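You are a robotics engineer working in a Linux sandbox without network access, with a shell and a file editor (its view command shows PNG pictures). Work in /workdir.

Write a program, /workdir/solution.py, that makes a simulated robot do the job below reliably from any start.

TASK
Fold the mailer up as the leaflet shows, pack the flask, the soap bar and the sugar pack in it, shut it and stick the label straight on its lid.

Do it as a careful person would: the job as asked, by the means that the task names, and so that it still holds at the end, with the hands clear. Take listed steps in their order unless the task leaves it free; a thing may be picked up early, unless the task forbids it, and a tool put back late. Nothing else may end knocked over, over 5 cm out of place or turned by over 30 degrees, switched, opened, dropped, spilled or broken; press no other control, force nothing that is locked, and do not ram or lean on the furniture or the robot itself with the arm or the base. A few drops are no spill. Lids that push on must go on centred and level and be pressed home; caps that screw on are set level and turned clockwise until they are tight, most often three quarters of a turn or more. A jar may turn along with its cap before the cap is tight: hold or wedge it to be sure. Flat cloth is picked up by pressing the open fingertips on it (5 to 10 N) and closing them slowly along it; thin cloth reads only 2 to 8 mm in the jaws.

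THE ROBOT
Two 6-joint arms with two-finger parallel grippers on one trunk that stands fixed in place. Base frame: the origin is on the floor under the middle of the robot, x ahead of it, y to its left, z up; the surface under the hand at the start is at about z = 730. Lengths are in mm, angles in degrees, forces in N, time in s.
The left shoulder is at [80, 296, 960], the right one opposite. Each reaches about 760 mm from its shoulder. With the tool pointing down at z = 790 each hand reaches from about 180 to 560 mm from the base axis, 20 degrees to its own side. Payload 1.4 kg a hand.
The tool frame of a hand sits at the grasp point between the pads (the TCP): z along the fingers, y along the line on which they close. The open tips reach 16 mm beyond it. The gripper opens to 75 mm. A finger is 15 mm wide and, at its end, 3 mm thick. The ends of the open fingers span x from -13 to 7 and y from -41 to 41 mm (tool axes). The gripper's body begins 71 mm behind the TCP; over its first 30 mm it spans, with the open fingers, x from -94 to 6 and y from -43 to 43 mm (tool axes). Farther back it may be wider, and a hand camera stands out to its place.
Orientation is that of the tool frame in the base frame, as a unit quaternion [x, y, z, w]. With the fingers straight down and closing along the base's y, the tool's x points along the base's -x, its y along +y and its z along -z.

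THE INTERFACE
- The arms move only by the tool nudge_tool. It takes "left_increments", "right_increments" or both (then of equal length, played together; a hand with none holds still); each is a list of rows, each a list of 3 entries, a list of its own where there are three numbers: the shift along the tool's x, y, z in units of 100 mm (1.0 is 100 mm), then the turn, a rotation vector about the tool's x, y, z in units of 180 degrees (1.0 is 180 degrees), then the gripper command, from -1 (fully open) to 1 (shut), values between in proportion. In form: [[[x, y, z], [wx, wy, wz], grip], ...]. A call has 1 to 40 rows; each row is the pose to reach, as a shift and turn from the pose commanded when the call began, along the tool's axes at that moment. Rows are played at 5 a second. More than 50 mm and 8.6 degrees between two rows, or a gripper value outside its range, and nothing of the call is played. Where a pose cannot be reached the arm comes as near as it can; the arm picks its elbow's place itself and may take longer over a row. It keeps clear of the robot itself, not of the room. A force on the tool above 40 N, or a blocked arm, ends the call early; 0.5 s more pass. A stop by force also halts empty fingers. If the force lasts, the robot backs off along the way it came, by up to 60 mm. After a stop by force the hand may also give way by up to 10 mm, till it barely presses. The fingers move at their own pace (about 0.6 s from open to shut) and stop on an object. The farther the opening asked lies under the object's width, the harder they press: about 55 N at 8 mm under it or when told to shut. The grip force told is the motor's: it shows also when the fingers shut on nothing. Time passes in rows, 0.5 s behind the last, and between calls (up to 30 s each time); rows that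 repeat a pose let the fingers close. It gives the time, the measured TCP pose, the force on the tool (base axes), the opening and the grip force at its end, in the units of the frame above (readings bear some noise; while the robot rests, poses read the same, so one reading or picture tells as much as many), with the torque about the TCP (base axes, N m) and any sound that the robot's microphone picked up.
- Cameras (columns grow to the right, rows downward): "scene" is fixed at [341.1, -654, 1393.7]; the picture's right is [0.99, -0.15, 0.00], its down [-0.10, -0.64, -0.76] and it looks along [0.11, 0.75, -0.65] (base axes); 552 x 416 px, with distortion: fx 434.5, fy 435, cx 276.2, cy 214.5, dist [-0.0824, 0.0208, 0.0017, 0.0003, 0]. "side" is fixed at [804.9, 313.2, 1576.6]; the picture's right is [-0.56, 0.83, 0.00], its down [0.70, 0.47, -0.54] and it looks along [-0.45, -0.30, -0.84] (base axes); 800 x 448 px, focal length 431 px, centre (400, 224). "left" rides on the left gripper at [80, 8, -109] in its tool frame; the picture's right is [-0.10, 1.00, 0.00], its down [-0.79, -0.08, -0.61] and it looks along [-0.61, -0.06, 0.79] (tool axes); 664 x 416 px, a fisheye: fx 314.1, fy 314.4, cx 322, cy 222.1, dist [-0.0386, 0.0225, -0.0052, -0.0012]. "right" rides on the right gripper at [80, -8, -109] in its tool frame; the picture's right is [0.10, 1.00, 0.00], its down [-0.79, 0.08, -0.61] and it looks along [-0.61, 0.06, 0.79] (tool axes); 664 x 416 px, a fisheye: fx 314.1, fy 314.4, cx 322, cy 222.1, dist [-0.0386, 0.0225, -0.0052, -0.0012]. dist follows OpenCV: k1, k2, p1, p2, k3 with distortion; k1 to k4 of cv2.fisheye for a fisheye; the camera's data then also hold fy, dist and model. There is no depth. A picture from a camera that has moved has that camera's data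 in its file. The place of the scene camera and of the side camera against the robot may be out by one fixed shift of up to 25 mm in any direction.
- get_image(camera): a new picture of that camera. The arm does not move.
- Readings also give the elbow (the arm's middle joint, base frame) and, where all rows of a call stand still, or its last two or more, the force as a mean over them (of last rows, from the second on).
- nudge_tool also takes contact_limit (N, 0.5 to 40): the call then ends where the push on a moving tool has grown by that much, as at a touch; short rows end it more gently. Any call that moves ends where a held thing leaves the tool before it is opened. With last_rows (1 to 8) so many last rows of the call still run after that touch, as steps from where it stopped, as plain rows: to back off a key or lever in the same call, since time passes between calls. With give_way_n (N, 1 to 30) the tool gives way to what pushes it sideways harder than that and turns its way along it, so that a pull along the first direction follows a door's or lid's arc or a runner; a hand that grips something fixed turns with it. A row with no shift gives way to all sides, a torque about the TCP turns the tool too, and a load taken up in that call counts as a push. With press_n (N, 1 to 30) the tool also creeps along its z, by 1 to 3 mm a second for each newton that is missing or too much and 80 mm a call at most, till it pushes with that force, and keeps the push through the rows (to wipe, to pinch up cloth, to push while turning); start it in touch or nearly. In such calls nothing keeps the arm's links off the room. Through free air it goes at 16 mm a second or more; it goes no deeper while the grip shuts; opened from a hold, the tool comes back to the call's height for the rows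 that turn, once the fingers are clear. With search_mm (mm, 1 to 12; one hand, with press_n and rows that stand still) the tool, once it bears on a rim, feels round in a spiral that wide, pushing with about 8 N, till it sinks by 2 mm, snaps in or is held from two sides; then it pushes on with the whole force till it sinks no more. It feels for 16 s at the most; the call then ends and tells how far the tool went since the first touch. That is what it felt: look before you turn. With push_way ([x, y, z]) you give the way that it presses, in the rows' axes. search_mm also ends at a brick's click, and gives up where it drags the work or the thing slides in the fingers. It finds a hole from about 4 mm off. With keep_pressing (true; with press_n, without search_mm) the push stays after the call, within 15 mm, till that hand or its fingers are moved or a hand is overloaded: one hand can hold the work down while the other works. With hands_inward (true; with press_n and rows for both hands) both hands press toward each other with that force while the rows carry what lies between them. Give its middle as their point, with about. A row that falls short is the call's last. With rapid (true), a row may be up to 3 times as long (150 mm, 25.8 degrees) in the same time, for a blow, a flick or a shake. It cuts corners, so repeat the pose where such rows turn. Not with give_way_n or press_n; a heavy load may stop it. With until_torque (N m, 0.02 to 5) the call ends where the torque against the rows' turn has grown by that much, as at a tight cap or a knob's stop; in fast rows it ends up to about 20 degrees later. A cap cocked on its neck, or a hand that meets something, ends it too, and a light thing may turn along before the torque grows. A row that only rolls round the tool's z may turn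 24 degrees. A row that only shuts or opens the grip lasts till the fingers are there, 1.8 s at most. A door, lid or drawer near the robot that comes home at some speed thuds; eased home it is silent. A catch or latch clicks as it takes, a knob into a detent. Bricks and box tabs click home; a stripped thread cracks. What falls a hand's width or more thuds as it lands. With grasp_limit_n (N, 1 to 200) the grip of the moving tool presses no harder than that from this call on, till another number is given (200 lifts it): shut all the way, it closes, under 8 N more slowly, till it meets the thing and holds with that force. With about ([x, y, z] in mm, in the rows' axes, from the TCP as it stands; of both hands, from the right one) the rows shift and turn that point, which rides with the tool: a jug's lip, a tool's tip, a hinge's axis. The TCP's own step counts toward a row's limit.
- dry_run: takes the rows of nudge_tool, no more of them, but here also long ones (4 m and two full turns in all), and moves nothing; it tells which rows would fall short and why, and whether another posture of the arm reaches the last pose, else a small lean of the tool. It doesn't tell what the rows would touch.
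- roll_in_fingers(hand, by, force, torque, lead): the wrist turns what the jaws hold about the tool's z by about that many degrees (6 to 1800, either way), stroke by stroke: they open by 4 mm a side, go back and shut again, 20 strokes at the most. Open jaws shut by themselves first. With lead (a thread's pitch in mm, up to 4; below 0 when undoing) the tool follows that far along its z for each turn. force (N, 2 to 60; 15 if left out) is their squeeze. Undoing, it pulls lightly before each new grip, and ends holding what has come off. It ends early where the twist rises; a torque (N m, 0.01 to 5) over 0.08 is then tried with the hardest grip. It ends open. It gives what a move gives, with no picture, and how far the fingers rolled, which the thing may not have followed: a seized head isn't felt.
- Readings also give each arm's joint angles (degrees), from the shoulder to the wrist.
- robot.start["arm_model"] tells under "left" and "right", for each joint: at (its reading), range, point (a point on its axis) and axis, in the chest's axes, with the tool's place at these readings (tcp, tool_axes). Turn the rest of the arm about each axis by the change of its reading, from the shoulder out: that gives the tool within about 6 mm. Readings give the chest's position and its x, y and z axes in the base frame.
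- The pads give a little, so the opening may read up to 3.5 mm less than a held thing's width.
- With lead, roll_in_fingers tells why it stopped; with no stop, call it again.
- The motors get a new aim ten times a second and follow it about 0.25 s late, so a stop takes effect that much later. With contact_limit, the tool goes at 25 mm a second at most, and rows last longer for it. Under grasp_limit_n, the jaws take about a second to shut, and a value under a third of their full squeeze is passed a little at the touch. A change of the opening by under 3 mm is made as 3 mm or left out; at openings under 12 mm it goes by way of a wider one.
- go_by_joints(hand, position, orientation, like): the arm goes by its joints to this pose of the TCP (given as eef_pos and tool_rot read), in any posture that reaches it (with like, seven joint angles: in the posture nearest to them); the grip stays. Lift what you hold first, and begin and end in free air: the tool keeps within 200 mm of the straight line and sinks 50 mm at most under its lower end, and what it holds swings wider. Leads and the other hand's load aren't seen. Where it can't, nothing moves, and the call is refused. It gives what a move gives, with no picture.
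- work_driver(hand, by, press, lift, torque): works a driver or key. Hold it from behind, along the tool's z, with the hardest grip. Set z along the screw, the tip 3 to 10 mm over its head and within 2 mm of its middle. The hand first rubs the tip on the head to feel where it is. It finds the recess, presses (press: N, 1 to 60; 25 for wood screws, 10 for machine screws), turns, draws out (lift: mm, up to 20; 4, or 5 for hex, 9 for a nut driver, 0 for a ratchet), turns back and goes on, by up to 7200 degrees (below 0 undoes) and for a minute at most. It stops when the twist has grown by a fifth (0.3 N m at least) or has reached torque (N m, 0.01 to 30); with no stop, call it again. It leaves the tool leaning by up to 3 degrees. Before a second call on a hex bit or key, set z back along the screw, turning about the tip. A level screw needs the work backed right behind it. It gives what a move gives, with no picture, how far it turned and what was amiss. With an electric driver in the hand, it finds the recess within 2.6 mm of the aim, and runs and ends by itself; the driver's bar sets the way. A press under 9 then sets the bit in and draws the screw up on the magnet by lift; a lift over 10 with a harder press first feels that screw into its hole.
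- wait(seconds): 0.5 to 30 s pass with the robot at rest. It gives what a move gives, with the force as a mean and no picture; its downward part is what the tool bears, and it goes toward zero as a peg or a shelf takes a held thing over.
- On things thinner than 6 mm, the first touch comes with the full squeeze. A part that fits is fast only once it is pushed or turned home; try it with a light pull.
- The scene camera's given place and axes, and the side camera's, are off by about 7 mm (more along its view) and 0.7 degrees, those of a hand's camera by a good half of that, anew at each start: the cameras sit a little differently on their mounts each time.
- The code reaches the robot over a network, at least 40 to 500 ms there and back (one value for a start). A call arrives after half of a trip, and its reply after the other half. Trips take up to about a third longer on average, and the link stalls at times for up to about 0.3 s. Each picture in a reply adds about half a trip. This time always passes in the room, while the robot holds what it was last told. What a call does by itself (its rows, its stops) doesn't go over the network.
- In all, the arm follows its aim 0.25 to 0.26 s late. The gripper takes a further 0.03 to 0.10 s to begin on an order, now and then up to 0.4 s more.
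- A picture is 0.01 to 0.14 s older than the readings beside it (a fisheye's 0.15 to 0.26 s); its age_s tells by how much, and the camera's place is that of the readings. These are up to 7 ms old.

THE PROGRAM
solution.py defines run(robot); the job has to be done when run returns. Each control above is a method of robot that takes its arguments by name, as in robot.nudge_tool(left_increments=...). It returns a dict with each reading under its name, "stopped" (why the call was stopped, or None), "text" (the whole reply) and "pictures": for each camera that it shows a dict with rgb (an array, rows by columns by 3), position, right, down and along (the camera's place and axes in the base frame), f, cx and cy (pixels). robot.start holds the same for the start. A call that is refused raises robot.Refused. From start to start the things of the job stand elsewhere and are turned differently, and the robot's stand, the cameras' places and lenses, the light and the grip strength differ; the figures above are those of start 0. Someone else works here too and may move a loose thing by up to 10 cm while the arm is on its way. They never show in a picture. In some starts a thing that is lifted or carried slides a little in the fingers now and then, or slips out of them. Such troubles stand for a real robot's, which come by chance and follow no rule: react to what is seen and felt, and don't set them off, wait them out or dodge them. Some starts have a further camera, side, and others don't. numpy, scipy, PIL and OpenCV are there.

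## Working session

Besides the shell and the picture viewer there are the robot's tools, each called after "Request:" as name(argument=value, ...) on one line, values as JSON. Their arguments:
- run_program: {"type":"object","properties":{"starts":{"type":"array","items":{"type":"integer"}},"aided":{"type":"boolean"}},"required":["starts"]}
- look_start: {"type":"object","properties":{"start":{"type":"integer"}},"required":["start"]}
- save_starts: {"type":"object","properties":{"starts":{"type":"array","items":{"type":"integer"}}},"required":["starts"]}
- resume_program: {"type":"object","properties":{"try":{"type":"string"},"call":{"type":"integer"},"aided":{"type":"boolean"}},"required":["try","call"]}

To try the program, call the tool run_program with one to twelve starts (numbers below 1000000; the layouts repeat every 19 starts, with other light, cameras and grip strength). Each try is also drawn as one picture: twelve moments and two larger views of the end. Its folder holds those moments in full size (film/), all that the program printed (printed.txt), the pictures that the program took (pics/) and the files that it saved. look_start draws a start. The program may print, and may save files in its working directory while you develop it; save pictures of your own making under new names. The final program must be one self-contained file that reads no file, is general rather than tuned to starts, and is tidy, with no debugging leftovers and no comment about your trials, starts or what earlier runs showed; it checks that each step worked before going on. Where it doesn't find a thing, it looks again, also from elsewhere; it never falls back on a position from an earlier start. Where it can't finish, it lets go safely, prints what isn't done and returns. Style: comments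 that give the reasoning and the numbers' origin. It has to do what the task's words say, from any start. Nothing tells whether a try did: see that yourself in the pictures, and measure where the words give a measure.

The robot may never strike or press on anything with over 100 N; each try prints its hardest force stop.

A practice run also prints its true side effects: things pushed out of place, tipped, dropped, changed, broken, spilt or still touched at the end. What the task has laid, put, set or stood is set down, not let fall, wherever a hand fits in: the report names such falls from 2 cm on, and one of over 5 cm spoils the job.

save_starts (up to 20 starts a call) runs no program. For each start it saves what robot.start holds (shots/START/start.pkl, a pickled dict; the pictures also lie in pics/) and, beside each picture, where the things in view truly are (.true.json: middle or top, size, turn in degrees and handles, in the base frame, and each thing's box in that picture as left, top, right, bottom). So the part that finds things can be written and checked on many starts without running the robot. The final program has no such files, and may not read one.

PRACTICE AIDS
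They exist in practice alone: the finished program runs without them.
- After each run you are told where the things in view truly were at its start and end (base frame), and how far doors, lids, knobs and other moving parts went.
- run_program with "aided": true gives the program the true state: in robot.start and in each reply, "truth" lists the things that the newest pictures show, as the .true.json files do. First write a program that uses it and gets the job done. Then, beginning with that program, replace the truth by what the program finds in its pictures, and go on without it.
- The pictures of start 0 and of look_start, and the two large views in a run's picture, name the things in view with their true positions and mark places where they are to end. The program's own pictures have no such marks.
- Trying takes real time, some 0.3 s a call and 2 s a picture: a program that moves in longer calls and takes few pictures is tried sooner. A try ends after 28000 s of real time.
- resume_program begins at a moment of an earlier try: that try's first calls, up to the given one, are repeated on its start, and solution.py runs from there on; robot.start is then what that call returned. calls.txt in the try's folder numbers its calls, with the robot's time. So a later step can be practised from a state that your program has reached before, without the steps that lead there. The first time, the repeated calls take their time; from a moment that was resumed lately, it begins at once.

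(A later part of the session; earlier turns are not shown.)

```bash
cd /workdir && python3 - <<'EOF'
p='src/track.py'; s=open(p).read()
s=s.replace('''    def observe(self, name, picture):
        """Fit the model to one picture and take the result into the state. Returns the points that fit."""
        C, H = self.camera(name, picture)
        picture.T = C
''','''    def observe(self, name, picture, seen=None):
        """Fit the model to one picture and take the result into the state. Returns the points that fit.
        The fit begins where the mailer is expected, or at the pose at which it is seen."""
        C, H = self.camera(name, picture)
        picture.T = C if seen is None else self.M @ inv(seen) @ C
''')
s=s.replace("y, spread = y0.copy(), prior\n","y, spread = np.r_[untwist(inv(C) @ picture.T), y0[6:]], prior\n")
s=s.replace("'mailer': [30, 30, 0.01, 0.01, 0.01, 6]","'mailer': [100, 100, 0.01, 0.01, 0.01, 20]")
open(p,'w').write(s)
EOF
cat >> src/bot.py <<'EOF'

    # ------------------------------------------------------------ getting one's bearings

    # Poses of the left hand (the right one's mirror them) from which it looks at the blank: x, y from the blank,
    # height, and bearing, pitch and lean. They work each joint through the range in which it is used later.
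    VIEWS = ((330, 60, 210, 180, 0, 0), (450, 220, 150, 90, 25, 0), (330, 130, 140, 180, 10, 40), (340, 60, 130, 100, 25, 30),
             (400, 40, 130, 220, -10, 0), (330, 90, 130, 180, 20, -20), (420, 200, 140, 80, 0, -20))

    def find_mailer(self):
        """Find the blank, and measure each arm's errors on it."""
        for hand in HANDS:
            self.park(hand)
        score, M = max((find_blank(self.picture(name)) for name in ('scene', *HANDS)), key=lambda found: found[0])
        if score < 0.3:
            raise Failure('the flat mailer is not to be seen')
        self.tracker.put(M)
        self.first_look('scene')
        for hand, s in zip(HANDS, (1, -1)):
            good = 0
            for x, y, z, bearing, pitch, lean in self.VIEWS:
                T = pose([x, self.tracker.M[1, 3] + s * y, TABLE + z], upright(s * bearing, pitch, s * lean))
                if self.rate(hand, [(T, 75)]) > 0:
                    self.travel(hand, T, 75)
                    good += bool(self.look(hand) if good > 2 else self.first_look(hand))
            if good < 3:
                raise Failure(f'the {hand} camera does not make out the mailer')
            self.park(hand)

    def first_look(self, name):
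        """A look from a camera whose place is so uncertain that the blank has to be searched for."""
        picture = self.picture(name)
        score, M = find_blank(picture)
        off = gap(M, self.tracker.M) if score else (np.inf, 0)
        return self.tracker.observe(name, picture, M if off[0] < 120 and off[1] < 15 else None)
EOF
python3 - <<'EOF'
p='/workdir/src/fold.py'; s=open(p).read()
# shared helpers move to base / bot
a=s[s.index("def cos(deg):"):s.index("def sprung(")]; s=s.replace(a,'')
r=s[s.index("    def rate(self, hand"):s.index("    # ------------------------------------------------------------ one hand folds")]; s=s.replace(r,'')
open(p,'w').write(s)
p='/workdir/src/base.py'; t=open(p).read(); open(p,'w').write(t+'\n\n'+a.replace(" in the mailer's frame","").replace("(0 is X)","(0 is x)").rstrip()+'\n')
p='/workdir/src/bot.py'; t=open(p).read(); t=t.replace("    def travel(self",r+"    def travel(self"); open(p,'w').write(t)
EOF
cat > exp/c1.py <<'EOF'
def experiment(d):
    b = d.bot = Folder(d); obs = Tracker.observe
    def told(tr, name, p, *a):
        n = obs(tr, name, p, *a); f = getattr(p, 'fit', [0, 0, 0, np.zeros(6)]); d.say('obs', name, n, f[1], round(f[2]), f[3].round(1)); return n
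    Tracker.observe = told
    b.find_mailer(); d.mark('cal'); aid(); d.say(b.tracker.x[b.tracker.block['mailer'][[0, 1, 5]]], d.angles())
    for h, s in zip(HANDS, (1, -1)):
        for x, y, z, pitch in ((300, 330, 990, -15), (450, 300, 990, -5)):
            b.travel(h, pose([x, s * y + b.tracker.M[1, 3] / 2, z], upright(180, pitch))); b.look(h)
        b.park(h)
    b.look('scene')
    for k in ('flask', 'soap bar', 'sugar pack'):
        t = d.truth[k]; b.things[k] = Block(pose([*t['centre'][:2], TABLE], rot('z', t['yaw'])), t['size'])
    for _ in range(5): b.prise('right back ear', 178)
EOF
python3 tools/build.py c1; python3 tools/mock.py 15 | grep -v obs | tail; python3 - <<'EOF'
import sys; sys.path.insert(0,'/workdir/tools')
from lib import *
class R: start=pickle.load(open('/workdir/shots/12/start.pkl','rb'))
b=Folder(R)
for x,y,z,be,p,l in b.VIEWS: print(*[why(b,'left',pose([x,y0+y,730+z],upright(be,p,l)),75) for y0 in (-160,0,160)],sep=' | ')
EOF
```

```text
[36] [284. 136. -84.] M[275.0, 162.0, 731.0] -84.0 t0 
  File "/workdir/tools/mock.py", line 34, in <module>
    try: g['experiment'](d); msg=f"mock ok, calls {d.n-g['N0']}, {time.time()-t:.0f} s"
  File "solution.py", line 1366, in experiment
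    b.travel(h, pose([x, s * y + b.tracker.M[1, 3] / 2, z], upright(180, pitch))); b.look(h)
  File "solution.py", line 888, in travel
    raise Failure(f'the {hand} hand cannot reach that far (joints {end.round()})')
sol.Failure: the left hand cannot reach that far (joints [-17.  19.  84.  91.  94. -16.])

l q[ 52  79 -13 114  90  52] joint=-37 | l q[37 28 79 73 90 37] joint=13 | l q[ 14  12 100  68  90  14] joint=18
l q[ 28  37  78  53  68 -59]  | l q[  7  29  91  57  65 -82] joint=29 | l q[ -16   34   82   71   66 -107] joint=9
l q[ 38  20 119   6  67  49]  | l q[ 12   9 132  18  54  23]  | l q[-19  17 120  47  49 -17] 
l q[ 45  58  49  66  52 -26] joint=20 | l q[ 29  37  87  62  52 -47] joint=24 | l q[  6  32  97  73  58 -74] joint=13
l q[ 43  93 -20 109  80  83] joint=-44 | l q[28 45 71 67 81 68] joint=19 | l q[ 8 35 89 63 83 47] joint=23
l q[ 59  63  38  86 117  57] joint=-0 plat=25 | l q[ 47  27 101  53 118  43] plat=25 | l q[ 23   5 129  33 115  17] plat=25
l q[ 45  32  92  39 101 -57]  | l q[ 24  13 120  28  95 -77]  | l q[  -5    7  126   27   85 -104] joint=12
```

```bash
cd /workdir && sed -i 's/T = pose(\[x, self.tracker.M\[1, 3\] + s \* y, TABLE + z\]/T = pose([x, s * (y + np.clip(s * self.tracker.M[1, 3], 0, 120)), TABLE + z]/' src/bot.py && sed -i 's/((300, 330, 990, -15), (450, 300, 990, -5))/((290, 330, 945, -12), (430, 300, 950, 5))/' exp/c1.py && python3 tools/build.py c1; for n in 15 8 4; do python3 tools/mock.py $n | grep -v obs | tail -4; done
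```

```text
[73] the right back ear panel ('left', np.float64(-86.0), 1, 15, 38) 0.93
[85] the right back ear panel ('left', np.float64(-86.0), 1, 15, 38) 0.93
[97] the right back ear panel ('left', np.float64(-86.0), 1, 15, 38) 0.93
mock ok, calls 109, 21 s
[73] the right back ear panel ('right', np.float64(-86.0), 1, 0, 30) 0.85
[84] the right back ear panel ('right', np.float64(-86.0), 1, 0, 30) 0.85
[96] the right back ear panel ('right', np.float64(-86.0), 1, 0, 30) 0.85
mock ok, calls 108, 19 s
[74] the right back ear panel ('left', np.float64(-86.0), 1, 30, 45) 0.95
[86] the right back ear panel ('left', np.float64(-86.0), 1, 30, 45) 0.95
[98] the right back ear panel ('left', np.float64(-86.0), 1, 30, 45) 0.95
mock ok, calls 110, 20 s
```

Request:
run_program(starts=[1,4,7,10,15], aided=true)

```text
start 1: the program ran to its end; ended at 239 s after 110 calls; force stops 0; side effects: none; picture: runs/064_start1/film.png
truly, at the start (base frame, mm): mailer middle [359.0, 7.0, 731.0], turned -103.0 degrees; flask middle [289.0, 307.0, 740.0], turned -63.0 degrees; mailer inside top [363.0, 6.0, 733.0], turned -103.0 degrees; soap bar middle [563.0, 183.0, 740.0], turned 19.0 degrees; sugar pack middle [430.0, 386.0, 740.0], turned -178.0 degrees; label middle [481.0, -375.0, 805.0], turned -118.0 degrees; mailer right front ear middle [243.0, -96.0, 731.0], turned to -0.0 degrees (shut 90.0, open 0.0); mailer front wall middle [271.0, 27.0, 731.0], turned to 0.0 degrees (shut 90.0, open 0.0); mailer right outer wall middle [328.0, -125.0, 731.0], turned to -0.0 degrees (shut 90.0, open 0.0); mailer right wall top middle [320.0, -159.0, 731.0], turned to 0.0 degrees (shut 90.0, open 0.0); mailer left front ear middle [301.0, 150.0, 731.0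], turned to -0.0 degrees (shut 90.0, open 0.0); mailer left inner wall middle [406.0, 205.0, 731.0], turned to 0.0 degrees (shut 90.0, open 0.0); mailer left wall top middle [398.0, 172.0, 731.0], turned to 0.0 degrees (shut 90.0, open 0.0); mailer right inner wall middle [312.0, -192.0, 731.0], turned to 0.0 degrees (shut 90.0, open 0.0); mailer left outer wall middle [390.0, 138.0, 731.0], turned to -0.0 degrees (shut 90.0, open 0.0); mailer right back ear middle [417.0, -137.0, 731.0], turned to 0.0 degrees (shut 90.0, open 0.0)
truly, at the end (base frame, mm): mailer middle [357.0, 10.0, 732.0], turned -103.0 degrees; flask middle [289.0, 307.0, 740.0], turned -63.0 degrees; mailer inside top [361.0, 9.0, 733.0], turned -103.0 degrees; soap bar middle [563.0, 183.0, 740.0], turned 19.0 degrees; sugar pack middle [430.0, 386.0, 740.0], turned -178.0 degrees; label middle [481.0, -375.0, 805.0], turned -118.0 degrees; mailer right back ear middle [421.0, -107.0, 758.0], turned to 91.7 degrees (shut 90.0, open 0.0); mailer back wall middle [446.0, -11.0, 732.0], turned to -0.0 degrees (shut 90.0, open 0.0); mailer right lid wing middle [506.0, -144.0, 732.0], turned to 0.2 degrees (shut 90.0, open 0.0); mailer right outer wall middle [326.0, -122.0, 732.0], turned to 0.0 degrees (shut 90.0, open 0.0); mailer lid middle [532.0, -32.0, 732.0], turned to 0.0 degrees (shut 90.0, open 0.0); mailer right wall top middle [318.0, -156.0, 732.0], turned to -0.0 degrees (shut 90.0, open 0.0); mailer right inner wall middle [310.0, -189.0, 732.0], turned to -0.0 degrees (shut 90.0, open 0.0); mailer right front ear middle [242.0, -93.0, 732.0], turned to 0.0 degrees (shut 90.0, open 0.0); mailer front wall middle [270.0, 30.0, 732.0], turned to -0.0 degrees (shut 90.0, open 0.0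); mailer tuck flap middle [615.0, -52.0, 732.0], turned to -0.0 degrees (shut 90.0, open 0.0)
truly, parts that move: mailer right front ear turns from 90 (shut) to 0 (open) degrees: -0 at the start, -0 to -0 on the way, 0 at the end; mailer front wall turns from 90 (shut) to 0 (open) degrees: 0 at the start, 0 to 0 on the way, -0 at the end; mailer right outer wall turns from 90 (shut) to 0 (open) degrees: -0 at the start, -0 to -0 on the way, 0 at the end; mailer right wall top turns from 90 (shut) to 0 (open) degrees: 0 at the start, 0 to 0 on the way, -0 at the end; mailer left front ear turns from 90 (shut) to 0 (open) degrees: -0 at the start, -0 to -0 on the way, 0 at the end; mailer left inner wall turns from 90 (shut) to 0 (open) degrees: 0 at the start, 0 to 0 on the way, 0 at the end; mailer left wall top turns from 90 (shut) to 0 (open) degrees: 0 at the start, 0 to 0 on the way, 0 at the end; mailer right inner wall turns from 90 (shut) to 0 (open) degrees: 0 at the start, 0 to 0 on the way, -0 at the end

start 4: the program ran to its end; ended at 245 s after 113 calls; force stops 0; side effects: none; picture: runs/064_start4/film.png
truly, at the start (base frame, mm): mailer middle [370.0, -72.0, 731.0], turned -112.0 degrees; flask middle [427.0, 319.0, 740.0], turned -148.0 degrees; mailer inside top [373.0, -74.0, 733.0], turned -112.0 degrees; soap bar middle [370.0, 218.0, 740.0], turned -178.0 degrees; sugar pack middle [587.0, 138.0, 740.0], turned 60.0 degrees; label middle [586.0, -353.0, 805.0], turned -101.0 degrees; mailer left inner wall middle [445.0, 118.0, 731.0], turned to 0.0 degrees (shut 90.0, open 0.0); mailer left wall top middle [432.0, 86.0, 731.0], turned to 0.0 degrees (shut 90.0, open 0.0); mailer left front ear middle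 [333.0, 78.0, 731.0], turned to -0.0 degrees (shut 90.0, open 0.0); mailer left outer wall middle [420.0, 53.0, 731.0], turned to -0.0 degrees (shut 90.0, open 0.0); mailer left back ear middle [499.0, 12.0, 731.0], turned to 0.0 degrees (shut 90.0, open 0.0); mailer right inner wall middle [294.0, -262.0, 731.0], turned to 0.0 degrees (shut 90.0, open 0.0); mailer front wall middle [286.0, -39.0, 731.0], turned to 0.0 degrees (shut 90.0, open 0.0); mailer right wall top middle [307.0, -230.0, 731.0], turned to 0.0 degrees (shut 90.0, open 0.0); mailer right outer wall middle [320.0, -198.0, 731.0], turned to -0.0 degrees (shut 90.0, open 0.0); mailer right back ear middle [406.0, -222.0, 731.0], turned to 0.0 degrees (shut 90.0, open 0.0)
truly, at the end (base frame, mm): mailer middle [366.0, -80.0, 732.0], turned -113.0 degrees; flask middle [427.0, 319.0, 740.0], turned -148.0 degrees; mailer inside top [370.0, -81.0, 733.0], turned -113.0 degrees; soap bar middle [370.0, 218.0, 740.0], turned -178.0 degrees; sugar pack middle [587.0, 138.0, 740.0], turned 60.0 degrees; label middle [586.0, -353.0, 805.0], turned -101.0 degrees; mailer right back ear middle [412.0, -203.0, 758.0], turned to 98.4 degrees (shut 90.0, open 0.0); mailer back wall middle [450.0, -115.0, 732.0], turned to -0.0 degrees (shut 90.0, open 0.0); mailer right outer wall middle [314.0, -204.0, 732.0], turned to 0.0 degrees (shut 90.0, open 0.0); mailer right lid wing middle [488.0, -256.0, 732.0], turned to 0.1 degrees (shut 90.0, open 0.0); mailer lid middle [532.0, -149.0, 732.0], turned to 0.1 degrees (shut 90.0, open 0.0); mailer right wall top middle [301.0, -236.0, 732.0], turned to -0.0 degrees (shut 90.0, open 0.0); mailer right inner wall middle [288.0, -268.0, 732.0], turned to -0.0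 degrees (shut 90.0, open 0.0); mailer right front ear middle [235.0, -162.0, 732.0], turned to 0.0 degrees (shut 90.0, open 0.0); mailer front wall middle [283.0, -45.0, 732.0], turned to -0.0 degrees (shut 90.0, open 0.0); mailer tuck flap middle [611.0, -182.0, 732.0], turned to -0.0 degrees (shut 90.0, open 0.0)
truly, parts that move: mailer left inner wall turns from 90 (shut) to 0 (open) degrees: 0 at the start, 0 to 0 on the way, 0 at the end; mailer left wall top turns from 90 (shut) to 0 (open) degrees: 0 at the start, 0 to 0 on the way, 0 at the end; mailer left front ear turns from 90 (shut) to 0 (open) degrees: -0 at the start, -0 to -0 on the way, -0 at the end; mailer left outer wall turns from 90 (shut) to 0 (open) degrees: -0 at the start, -0 to -0 on the way, -0 at the end; mailer left back ear turns from 90 (shut) to 0 (open) degrees: 0 at the start, 0 to 0 on the way, 0 at the end; mailer right inner wall turns from 90 (shut) to 0 (open) degrees: 0 at the start, 0 to 0 on the way, -0 at the end; mailer front wall turns from 90 (shut) to 0 (open) degrees: 0 at the start, 0 to 0 on the way, -0 at the end; mailer right wall top turns from 90 (shut) to 0 (open) degrees: 0 at the start, 0 to 0 on the way, -0 at the end

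start 7: the program ran to its end; ended at 244 s after 109 calls; force stops 0; side effects: none; picture: runs/064_start7/film.png
truly, at the start (base frame, mm): mailer middle [311.0, -53.0, 731.0], turned -98.0 degrees; flask middle [297.0, 385.0, 740.0], turned 133.0 degrees; mailer inside top [315.0, -53.0, 733.0], turned -98.0 degrees; soap bar middle [556.0, 238.0, 740.0], turned 155.0 degrees; sugar pack middle [401.0, 263.0, 740.0], turned 10.0 degrees; label middle [304.0, -356.0, 805.0], turned -110.0 degrees; mailer back wall middle [401.0, -66.0, 731.0], turned to -0.0 degrees (shut 90.0, open 0.0); mailer front wall middle [222.0, -40.0, 731.0], turned to 0.0 degrees (shut 90.0, open 0.0); mailer right outer wall middle [292.0, -187.0, 731.0], turned to -0.0 degrees (shut 90.0, open 0.0); mailer right back ear middle [382.0, -190.0, 731.0], turned to 0.0 degrees (shut 90.0, open 0.0); mailer right front ear middle [205.0, -165.0, 731.0], turned to -0.0 degrees (shut 90.0, open 0.0); mailer left outer wall middle [330.0, 81.0, 731.0], turned to -0.0 degrees (shut 90.0, open 0.0); mailer right wall top middle [287.0, -221.0, 731.0], turned to 0.0 degrees (shut 90.0, open 0.0); mailer left back ear middle [417.0, 59.0, 731.0], turned to 0.0 degrees (shut 90.0, open 0.0); mailer lid middle [489.0, -78.0, 731.0], turned to -0.0 degrees (shut 90.0, open 0.0); mailer left front ear middle [241.0, 85.0, 731.0], turned to -0.0 degrees (shut 90.0, open 0.0)
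truly, at the end (base frame, mm): mailer middle [309.0, -49.0, 732.0], turned -98.0 degrees; flask middle [297.0, 385.0, 740.0], turned 133.0 degrees; mailer inside top [313.0, -49.0, 733.0], turned -98.0 degrees; soap bar middle [556.0, 238.0, 740.0], turned 155.0 degrees; sugar pack middle [401.0, 263.0, 740.0], turned 10.0 degrees; label middle [304.0, -356.0, 805.0], turned -110.0 degrees; mailer right back ear middle [383.0, -159.0, 758.0], turned to 92.8 degrees (shut 90.0, open 0.0); mailer back wall middle [398.0, -62.0, 732.0], turned to 0.0 degrees (shut 90.0, open 0.0); mailer right outer wall middle [289.0, -182.0, 732.0], turned to 0.0 degrees (shut 90.0, open 0.0); mailer right lid wing middle [470.0, -189.0, 732.0], turned to 0.1 degrees (shut 90.0, open 0.0); mailer right wall top middle [284.0, -217.0, 732.0], turned to -0.0 degrees (shut 90.0, open 0.0); mailer lid middle [486.0, -74.0, 731.0], turned to 0.0 degrees (shut 90.0, open 0.0); mailer right inner wall middle [279.0, -251.0, 732.0], turned to -0.0 degrees (shut 90.0, open 0.0); mailer right front ear middle [202.0, -161.0, 732.0], turned to 0.0 degrees (shut 90.0, open 0.0); mailer front wall middle [219.0, -36.0, 732.0], turned to -0.0 degrees (shut 90.0, open 0.0); mailer tuck flap middle [571.0, -87.0, 731.0], turned to -0.0 degrees (shut 90.0, open 0.0)
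truly, parts that move: mailer back wall turns from 90 (shut) to 0 (open) degrees: -0 at the start, -0 to -0 on the way, 0 at the end; mailer front wall turns from 90 (shut) to 0 (open) degrees: 0 at the start, 0 to 0 on the way, -0 at the end; mailer right outer wall turns from 90 (shut) to 0 (open) degrees: -0 at the start, -0 to 0.1 on the way, 0 at the end; mailer right back ear turns from 90 (shut) to 0 (open) degrees: 0 at the start, 0 to 172 on the way, 92.8 at the end; mailer right front ear turns from 90 (shut) to 0 (open) degrees: -0 at the start, -0 to -0 on the way, 0 at the end; mailer left outer wall turns from 90 (shut) to 0 (open) degrees: -0 at the start, -0 to -0 on the way, -0 at the end; mailer right wall top turns from 90 (shut) to 0 (open) degrees: 0 at the start, 0 to 0 on the way, -0 at the end; mailer left back ear turns from 90 (shut) to 0 (open) degrees: 0 at the start, 0 to 0 on the way, 0 at the end

start 10: the program ran to its end; ended at 268 s after 109 calls; force stops 0; side effects: none; picture: runs/064_start10/film.png
truly, at the start (base frame, mm): mailer middle [388.0, 133.0, 731.0], turned -85.0 degrees; flask middle [510.0, 386.0, 740.0], turned 2.0 degrees; mailer inside top [392.0, 133.0, 733.0], turned -85.0 degrees; soap bar middle [648.0, 418.0, 740.0], turned -75.0 degrees; sugar pack middle [582.0, 526.0, 740.0], turned -6.0 degrees; label middle [456.0, -204.0, 805.0], turned -100.0 degrees; mailer right front ear middle [310.0, 0.0, 731.0], turned to -0.0 degrees (shut 90.0, open 0.0); mailer front wall middle [298.0, 125.0, 731.0], turned to 0.0 degrees (shut 90.0, open 0.0); mailer right outer wall middle [400.0, -1.0, 731.0], turned to -0.0 degrees (shut 90.0, open 0.0); mailer right wall top middle [403.0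, -36.0, 731.0], turned to 0.0 degrees (shut 90.0, open 0.0); mailer right inner wall middle [406.0, -70.0, 731.0], turned to 0.0 degrees (shut 90.0, open 0.0); mailer left inner wall middle [371.0, 336.0, 731.0], turned to 0.0 degrees (shut 90.0, open 0.0); mailer left wall top middle [374.0, 302.0, 731.0], turned to 0.0 degrees (shut 90.0, open 0.0); mailer left front ear middle [289.0, 251.0, 731.0], turned to -0.0 degrees (shut 90.0, open 0.0); mailer left outer wall middle [377.0, 268.0, 731.0], turned to -0.0 degrees (shut 90.0, open 0.0); mailer right back ear middle [488.0, 15.0, 731.0], turned to 0.0 degrees (shut 90.0, open 0.0)
truly, at the end (base frame, mm): mailer middle [385.0, 150.0, 732.0], turned -86.0 degrees; flask middle [510.0, 386.0, 740.0], turned 2.0 degrees; mailer inside top [389.0, 151.0, 733.0], turned -86.0 degrees; soap bar middle [648.0, 418.0, 740.0], turned -75.0 degrees; sugar pack middle [582.0, 526.0, 740.0], turned -6.0 degrees; label middle [456.0, -204.0, 805.0], turned -100.0 degrees; mailer right back ear middle [481.0, 60.0, 758.0], turned to 94.8 degrees (shut 90.0, open 0.0); mailer back wall middle [475.0, 157.0, 731.0], turned to -0.0 degrees (shut 90.0, open 0.0); mailer right outer wall middle [395.0, 16.0, 732.0], turned to 0.0 degrees (shut 90.0, open 0.0); mailer right lid wing middle [573.0, 49.0, 732.0], turned to 0.1 degrees (shut 90.0, open 0.0); mailer right wall top middle [397.0, -19.0, 732.0], turned to -0.0 degrees (shut 90.0, open 0.0); mailer lid middle [564.0, 164.0, 732.0], turned to 0.0 degrees (shut 90.0, open 0.0); mailer right inner wall middle [400.0, -53.0, 732.0], turned to 0.0 degrees (shut 90.0, open 0.0); mailer right front ear middle [305.0, 18.0, 732.0], turned to 0.0 degrees (shut 90.0, open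 0.0); mailer front wall middle [295.0, 144.0, 732.0], turned to -0.0 degrees (shut 90.0, open 0.0); mailer tuck flap middle [649.0, 170.0, 732.0], turned to -0.0 degrees (shut 90.0, open 0.0)
truly, parts that move: mailer right front ear turns from 90 (shut) to 0 (open) degrees: -0 at the start, -0 to -0 on the way, 0 at the end; mailer front wall turns from 90 (shut) to 0 (open) degrees: 0 at the start, 0 to 0 on the way, -0 at the end; mailer right outer wall turns from 90 (shut) to 0 (open) degrees: -0 at the start, -0 to -0 on the way, 0 at the end; mailer right wall top turns from 90 (shut) to 0 (open) degrees: 0 at the start, 0 to 0 on the way, -0 at the end; mailer right inner wall turns from 90 (shut) to 0 (open) degrees: 0 at the start, 0 to 0 on the way, 0 at the end; mailer left inner wall turns from 90 (shut) to 0 (open) degrees: 0 at the start, 0 to 0 on the way, 0 at the end; mailer left wall top turns from 90 (shut) to 0 (open) degrees: 0 at the start, 0 to 0 on the way, 0 at the end; mailer left front ear turns from 90 (shut) to 0 (open) degrees: -0 at the start, -0 to -0 on the way, -0 at the end

start 15: the program ran to its end; ended at 231 s after 109 calls; force stops 0; side effects: none; picture: runs/064_start15/film.png
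truly, at the start (base frame, mm): mailer middle [275.0, 162.0, 731.0], turned -84.0 degrees; flask middle [353.0, 447.0, 740.0], turned 4.0 degrees; mailer inside top [279.0, 162.0, 733.0], turned -84.0 degrees; soap bar middle [491.0, 427.0, 740.0], turned 73.0 degrees; sugar pack middle [225.0, 452.0, 740.0], turned -96.0 degrees; label middle [243.0, -300.0, 805.0], turned -65.0 degrees; mailer right outer wall middle [290.0, 28.0, 731.0], turned to -0.0 degrees (shut 90.0, open 0.0); mailer left inner wall middle [252.0, 365.0, 731.0], turned to 0.0 degrees (shut 90.0, open 0.0); mailer right wall top middle [294.0, -7.0, 731.0], turned to 0.0 degrees (shut 90.0, open 0.0); mailer right front ear middle [200.0, 27.0, 731.0], turned to -0.0 degrees (shut 90.0, open 0.0); mailer left wall top middle [256.0, 331.0, 731.0], turned to 0.0 degrees (shut 90.0, open 0.0); mailer right inner wall middle [298.0, -41.0, 731.0], turned to 0.0 degrees (shut 90.0, open 0.0); mailer right back ear middle [378.0, 47.0, 731.0], turned to 0.0 degrees (shut 90.0, open 0.0); mailer left outer wall middle [260.0, 296.0, 731.0], turned to -0.0 degrees (shut 90.0, open 0.0); mailer left back ear middle [350.0, 297.0, 731.0], turned to 0.0 degrees (shut 90.0, open 0.0); mailer front wall middle [185.0, 152.0, 731.0], turned to 0.0 degrees (shut 90.0, open 0.0)
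truly, at the end (base frame, mm): mailer middle [276.0, 182.0, 732.0], turned -81.0 degrees; flask middle [353.0, 447.0, 740.0], turned 4.0 degrees; mailer inside top [280.0, 183.0, 733.0], turned -81.0 degrees; soap bar middle [491.0, 427.0, 740.0], turned 73.0 degrees; sugar pack middle [225.0, 453.0, 740.0], turned -96.0 degrees; label middle [243.0, -300.0, 805.0], turned -65.0 degrees; mailer right back ear middle [380.0, 93.0, 758.0], turned to 82.0 degrees (shut 90.0, open 0.0); mailer back wall middle [366.0, 196.0, 732.0], turned to -0.0 degrees (shut 90.0, open 0.0); mailer right outer wall middle [296.0, 49.0, 732.0], turned to 0.0 degrees (shut 90.0, open 0.0); mailer right lid wing middle [472.0, 95.0, 732.0], turned to 0.1 degrees (shut 90.0, open 0.0); mailer right wall top middle [302.0, 14.0, 732.0], turned to 0.0 degrees (shut 90.0, open 0.0); mailer lid middle [454.0, 209.0, 732.0], turned to 0.0 degrees (shut 90.0, open 0.0); mailer right inner wall middle [307.0, -20.0, 732.0], turned to 0.0 degrees (shut 90.0, open 0.0); mailer right front ear middle [207.0, 44.0, 732.0], turned to 0.0 degrees (shut 90.0, open 0.0); mailer front wall middle [187.0, 169.0, 732.0], turned to 0.0 degrees (shut 90.0, open 0.0); mailer tuck flap middle [538.0, 222.0, 732.0], turned to 0.0 degrees (shut 90.0, open 0.0)
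truly, parts that move: mailer right outer wall turns from 90 (shut) to 0 (open) degrees: -0 at the start, -0 to -0 on the way, 0 at the end; mailer left inner wall turns from 90 (shut) to 0 (open) degrees: 0 at the start, 0 to 0 on the way, 0 at the end; mailer right wall top turns from 90 (shut) to 0 (open) degrees: 0 at the start, 0 to 0 on the way, 0 at the end; mailer right front ear turns from 90 (shut) to 0 (open) degrees: -0 at the start, -0 to -0 on the way, 0 at the end; mailer left wall top turns from 90 (shut) to 0 (open) degrees: 0 at the start, 0 to 0 on the way, 0 at the end; mailer right inner wall turns from 90 (shut) to 0 (open) degrees: 0 at the start, 0 to 0 on the way, 0 at the end; mailer right back ear turns from 90 (shut) to 0 (open) degrees: 0 at the start, 0 to 160.3 on the way, 82 at the end; mailer left outer wall turns from 90 (shut) to 0 (open) degrees: -0 at the start, -0 to -0 on the way, -0 at the end
```

```bash
cd /workdir && cat > tools/where.py <<'EOF'
import glob
def folder(run):
    a=str(run).split(':'); return sorted(glob.glob(f'/workdir/runs/{int(a[0]):03d}_start{a[1] if len(a)>1 else "*"}'))[0]
def every(run): return [f"{run}:{f.split('start')[-1]}" for f in sorted(glob.glob(f'/workdir/runs/{int(run):03d}_start*'),key=lambda f:int(f.split('start')[-1]))]
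EOF
python3 - <<'EOF'
import re
def sub(p,*pairs):
    s=open(p).read()
    for a,b in pairs:
        assert a in s,(p,a); s=s.replace(a,b)
    open(p,'w').write(s)
sub('tools/lib.py',("import numpy as np\n","import numpy as np\nfrom where import folder,every\n"),("glob.glob(f'/workdir/runs/{run:03d}_*/log.pkl')[0]","folder(run)+'/log.pkl'"),("glob.glob(f'/workdir/runs/{run:03d}_*/mark_{mark}.pkl')[0]","folder(run)+f'/mark_{mark}.pkl'"),("glob.glob(f'/workdir/runs/{run:03d}_*/solution.py')[0]","folder(run)+'/solution.py'"))
sub('tools/lg.py',("import sys,re,glob\n","import sys,re,glob\nfrom where import folder\n"),("glob.glob(f'/workdir/runs/{int(sys.argv[1]):03d}_*/log.txt')[0]","folder(sys.argv[1])+'/log.txt'"))
sub('tools/pics.py',("run=int(sys.argv[1])","run=sys.argv[1]"),("glob.glob(f'/workdir/runs/{run:03d}_*/solution.py')[0]","folder(run)+'/solution.py'"))
sub('tools/build.py',("import sys,glob,pickle,base64,zlib\n","import sys,glob,pickle,base64,zlib\nfrom where import folder\n"),("glob.glob(f'/workdir/runs/{int(sys.argv[2]):03d}_*/mark_{sys.argv[3]}.pkl')[0]","folder(sys.argv[2])+f'/mark_{sys.argv[3]}.pkl'"))
EOF
python3 - <<'EOF'
import sys; sys.path.insert(0,'/workdir/tools')
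from lib import *
for r in every(64):
    S=states(r); o=[]; pk=0
    for n,(st,ex,rep,nm,kw) in S.items():
        a=st.get('right back ear',0); pk=max(pk,a)
        if ex.get('changed'): o.append(f'{pk:.0f}>{a:.1f}({a/max(pk,1):.2f})'); pk=0
    print(r,*o)
    t=open(folder(r)+'/log.txt').read().split('\n'); print('   ',' '.join('/'.join(l.split()[3:6]) for l in t if ' obs ' in l)); print('   ',[l for l in t if 'MARK' not in l and 'obs' not in l][0][:70], [l.split('panel')[1].replace('np.float64','') for l in t if 'panel' in l][-1])
EOF
```

```text
64:1 48>19.4(0.40) 71>33.7(0.48) 134>68.9(0.51) 166>85.1(0.51) 170>91.7(0.54)
    355/446/3 442/497/2 366/483/2 369/423/2 287/381/6 314/377/1 323/384/2 250/483/1 375/469/1 394/482/5 340/424/4 232/312/4 324/388/2 300/371/3 258/487/1 347/490/3 302/333/1 288/492/1 264/310/4 344/446/0 224/278/2 240/269/1 244/275/3 224/266/1 226/278/15 205/248/2 213/263/5 214/262/1 215/266/4 219/263/1
    [40] [ 357.41    4.   -103.48] M[359.0, 7.0, 731.0] -103.0 t0   ('left', (-86.0), 1, 30, 45) 0.95
64:4 50>22.6(0.45) 142>74.1(0.52) 169>87.7(0.52) 172>94.8(0.55) 172>98.4(0.57)
    295/430/6 400/501/6 322/456/2 367/439/1 314/464/3 292/374/5 270/400/3 184/481/2 370/478/12 402/481/9 313/404/4 207/292/5 328/404/3 339/411/1 329/485/3 286/473/1 302/345/2 318/485/1 276/331/1 278/430/1 223/281/1 237/276/0 238/275/4 205/254/2 227/260/4 225/268/1 225/264/4 229/269/1 223/265/1 244/276/1
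    [40] [ 367.13  -73.58 -112.24] M[370.0, -72.0, 731.0] -112.0 t0   ('right', (-86.0), 1, 30, 45) 0.95
64:7 49>21.1(0.43) 73>34.4(0.47) 137>70.5(0.51) 169>86.8(0.51) 172>92.8(0.54)
    183/453/1 361/438/1 316/460/1 333/364/3 308/441/4 254/323/3 207/332/2 147/486/2 337/416/2 362/481/3 291/360/0 226/297/4 310/364/3 247/321/2 267/485/4 307/484/2 248/275/1 304/487/2 252/270/1 191/453/0 215/282/2 219/268/1 235/274/1 215/260/1 221/277/3 211/253/1 214/266/5 214/263/1 218/267/1 209/270/0
    [40] [316.84 -54.15 -98.34] M[311.0, -53.0, 731.0] -98.0 t0   ('right', (-86.0), 1, 30, 45) 0.95
64:10 48>18.3(0.38) 69>32.2(0.47) 122>63.3(0.52) 164>85.1(0.52) 172>94.8(0.55)
    355/451/0 398/497/0 394/479/1 379/479/1 225/302/3 331/426/1 361/460/2 302/487/2 397/483/3 305/460/5 390/471/3 345/474/7 290/349/2 224/372/3 0/456/2 355/487/1 309/384/2 326/450/4 323/380/2 355/451/0 229/253/12 236/269/2 241/276/2 222/267/2 230/271/3 196/244/2 198/252/3 205/255/1 221/263/3 225/264/2
    [40] [391.73 132.4  -85.01] M[388.0, 133.0, 731.0] -85.0 t0   ('left', (-86.0), 1, 30, 45) 0.95
64:15 41>15.9(0.38) 57>24.5(0.43) 76>38.6(0.51) 130>64.9(0.50) 160>82.0(0.51)
    333/434/1 310/373/2 338/481/1 265/357/2 222/282/4 254/358/2 254/309/3 312/485/2 302/399/3 305/451/2 271/318/0 336/487/5 188/208/3 226/282/2 0/442/2 319/484/2 216/240/1 331/423/1 209/240/2 331/434/0 222/301/1 224/294/1 228/304/3 233/289/2 233/303/1 217/297/2 218/308/2 203/286/1 212/293/1 212/291/1
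    [40] [284.95 159.1  -84.02] M[275.0, 162.0, 731.0] -84.0 t0   ('left', (-86.0), 1, 15, 38) 0.93
```

```bash
cd /workdir
python3 - <<'EOF'
p='src/fold.py'; s=open(p).read()
s=s.replace("""        T, tip = place(tilt / 2, 75)
""","""        self.dwell()
        T, tip = place(tilt / 2, 75)
""")
s=s.replace("""    def against(self""","""    def dwell(self):
        \"\"\"A crease takes its full set in about ten seconds.\"\"\"
        self.read(self.robot.wait(seconds=12))

    def against(self""")
open(p,'w').write(s)
EOF
cat >> src/fold.py <<'EOF'

    # ------------------------------------------------------------ the lid

    def lid_pose(self, spot, heading, flip, ahead=0):
        """As pinch_pose on the lid, but with the tips at the spot and the jaws' middle this far ahead of the card."""
        return self.pinch_pose('lid', spot, heading, flip) @ pose([0, flip * ahead, -8])

    def hold_lid(self, hand):
        """Pinch across a flat wing's crease, below the reach of the tuck flap."""
        s = SIDES[hand]

        def place(height, slope, flip):
            return self.lid_pose((s * 74, height), 90 + s * (90 + slope), flip)

        def rating(*option):
            return self.rate(hand, [(place(*option) @ pose([0, 0, -85]), 40), (place(*option), 40)], cards=[self.card()] * 2)

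        option = self.choose([(160, 25, s), (168, 25, -s), (160, 15, s), (168, 40, -s)], rating, 'the lid')
        self.park(other(hand))
        self.pinch(hand, lambda: place(*option), back=85)

    def fold_flap(self, hand, name, grips, depth, peak):
        """One finger pushes a flap over and the jaws slide astride the fold; closing, they bring it to the peak angle.
        A grip is the place along the crease, and the fingers' heading and flip."""
        panel, width = PANELS[name], 44
        shut = CARD + depth * np.tan(np.radians(180 - peak))

        def path(along, heading, flip):
            keys = []
            # The leading tip: how far beyond the crease, how far ahead of the lid, and the opening.
            for beyond, ahead, opening in ((75, -18, width), (38, -18, width), (30, 22, width), (5, 36, width), (-20, 35, width),
                                           (-depth, 35, width), (-depth, shut - CARD / 2, shut), (25, 45, 70)):
                spot = (panel.at + beyond * panel.out + along * np.abs(panel.axis))[:2]
                keys.append((self.lid_pose(spot, heading, flip, ahead - opening / 2), opening))
            return keys

        def rating(*grip):
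            keys = path(*grip)
            return self.rate(hand, [keys[k] for k in (0, 1, 5)], self.posture(other(hand)), [self.card()] * 2 + [self.card({name: 140})])

        grip = self.choose(grips, rating, f'the {name}')
        self.travel(hand, *path(*grip)[0])
        self.look(hand, moved=2)
        poses, openings = zip(*path(*grip))
        for k in range(1, 6):
            self.go(hand, poses[k], speed=8)
        self.go(hand, poses[6], opening=[shut if peak < 180 else 0], speed=5, grasp_limit_n=200, hold=4)
        self.dwell()
        self.go(hand, poses[5], poses[7], opening=[width, 70], speed=8)

    def fold_tuck(self, hand):
        s = SIDES[hand]
        self.fold_flap(hand, 'tuck', [(s * X, -90 - s * pitch, s) for pitch in (20, 30, 10) for X in (30, 50)], 45, 180)
        self.look(hand, moved=4, changed={'tuck': 105, 'lid': 0})

    def fold_wing(self, side):
        s = SIDES[side]
        self.fold_flap(side, side + ' wing', [(Y, 90 + s * (90 + slope), flip * s) for Y, slope, flip in
                                              ((188, 18, -1), (188, 8, -1), (164, 10, 1))], 38, 157)
        self.look(side, moved=4, changed={side + ' wing': 94, 'lid': 0})
EOF
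cat > exp/h4.py <<'EOF'
def experiment(d):
    aid(); b = upgrade(d.restore()); d.verbose = True
    for h in ('left', 'right', 'scene'): b.look(h, 3)
    b.hold_lid('left'); b.fold_tuck('right'); d.mark('tuck'); b.fold_wing('right'); b.let_go('left', 35, 85); d.mark('wing')
    b.hold_front('right'); b.fold_wing('left'); d.mark('wings')
    b.park('left'); b.look('left'); b.look('scene')
EOF
python3 tools/build.py h4 63 end; python3 tools/mock.py 12 | tail -12
```

```text
resume 063_start12 call 509
[512] the lid (168, 40, 1) 0.28
  File "solution.py", line 1305, in fold_flap
    grip = self.choose(grips, rating, f'the {name}')
  File "solution.py", line 1414, in chosen
    o = choose(b, options, rating, what); b.robot.say(what, o, round(rating(*o), 2)); return o
  File "solution.py", line 877, in choose
    raise Failure(f'no hand can get at {what}')
sol.Failure: no hand can get at the tuck
```

```bash
cd /workdir && python3 - <<'EOF'
import sys; sys.path.insert(0,'/workdir/tools')
from lib import *
b=up(bot_from(63,'end')); c=b.card(); print({k:round(v) for k,v in b.tracker.angles.items()})
s=-1
for o in [(160, 25, s), (168, 25, -s), (160, 15, s), (168, 40, -s),(168,10,-s)]:
    T=b.lid_pose((s*74,o[0]),90+s*(90+o[1]),o[2]); print(o,'cam up' if T[2,0]>0 else 'cam down',T[:3,2].round(1),why(b,'left',T,40,None,c),'|',why(b,'left',T@pose([0,0,-85]),40,None,c), nearest(b,'left',T,40,n=2))
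s=1
for fl in (1,-1):
  for p in (20,35):
    for be,ah in ((75,-40),(38,-40),(-45,13)):
        T=b.lid_pose((30,237+be),-90-p,fl,ah); print(fl,p,T[:3,0].round(1),why(b,'right',T,44,None,c),end=' | ')
    print()
EOF
```

```text
{'front': 90, 'back': 90, 'lid': -1, 'tuck': 0, 'left front ear': 89, 'left back ear': 89, 'left wing': 0, 'left outer': 89, 'left top': 80, 'left inner': 99, 'right front ear': 89, 'right back ear': 89, 'right wing': -1, 'right outer': 90, 'right top': 80, 'right inner': 99}
(160, 25, -1) cam down [-0.  -0.9 -0.4] l q[ 11  37 105  24  28 -70] joint=24 card=4 | l q[  0  37  94  57  27 -95] joint=21 left wing:6[6, -8, -60] tuck:16[-94, -8, -60]
(168, 25, 1) cam up [-0.  -0.9 -0.4] l q[  6  48 104  24  27  99] joint=17 card=4 | l q[-5 49 92 58 28 73] joint=24 left wing:6[-11, 8, -60] lid:19[6, 20, 4]
(160, 15, -1) cam down [-0.  -1.  -0.3] l q[  8  40 108  13  18 -66] joint=14 table=28 card=2 | l q[  -3   46   90   67   18 -110] joint=6 left wing:5[-44, 0, -100] lid:19[-15, -20, 4]
(168, 40, 1) cam up [-0.  -0.8 -0.6] l q[  8  42 102  33  42  99] joint=17 card=4 | l q[-1 38 94 56 42 84]  left wing:7[-27, 8, -60] lid:19[2, 20, 16]
(168, 10, 1) cam up [-0.  -1.  -0.2] l q[  5  55 106   4  13 108] joint=8 table=22 card=4 | l q[-7 66 80 78 15 49] joint=8 left wing:6[6, 8, -60] left top:18[-38, 20, -19]
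1 20 [-0.  -0.9 -0.3] r q[ 31  81 -29 120  76 -58] joint=-53 | 1 20 [-0.  -0.9 -0.3] r q[ 31  71  -3 103  76 -58] joint=-27 | 1 20 [-0.  -0.9 -0.3] r q[ 35  41  72  57  77 -54] joint=29 card=-9 | 
1 35 [-0.  -0.8 -0.6] r q[ 26  53  27  85  63 -59] joint=1 | 1 35 [-0.  -0.8 -0.6] r q[ 26  46  48  71  63 -59] joint=15 | 1 35 [-0.  -0.8 -0.6] r q[ 30  34  88  41  64 -56] card=-12 | 
-1 20 [0.  0.9 0.3] r q[ 23  47  41  86  75 113] joint=-0 | -1 20 [0.  0.9 0.3] r q[ 23  44  55  75  75 113] joint=3 | -1 20 [0.  0.9 0.3] r q[ 26  34  91  48  75 116] joint=-0 card=-6 | 
-1 35 [0.  0.8 0.6] r q[ 18  39  64  68  61 111] joint=5 | -1 35 [0.  0.8 0.6] r q[ 18  39  72  59  61 111] joint=5 | -1 35 [0.  0.8 0.6] r q[ 21  33 101  34  61 114] joint=2 card=1 | 
```

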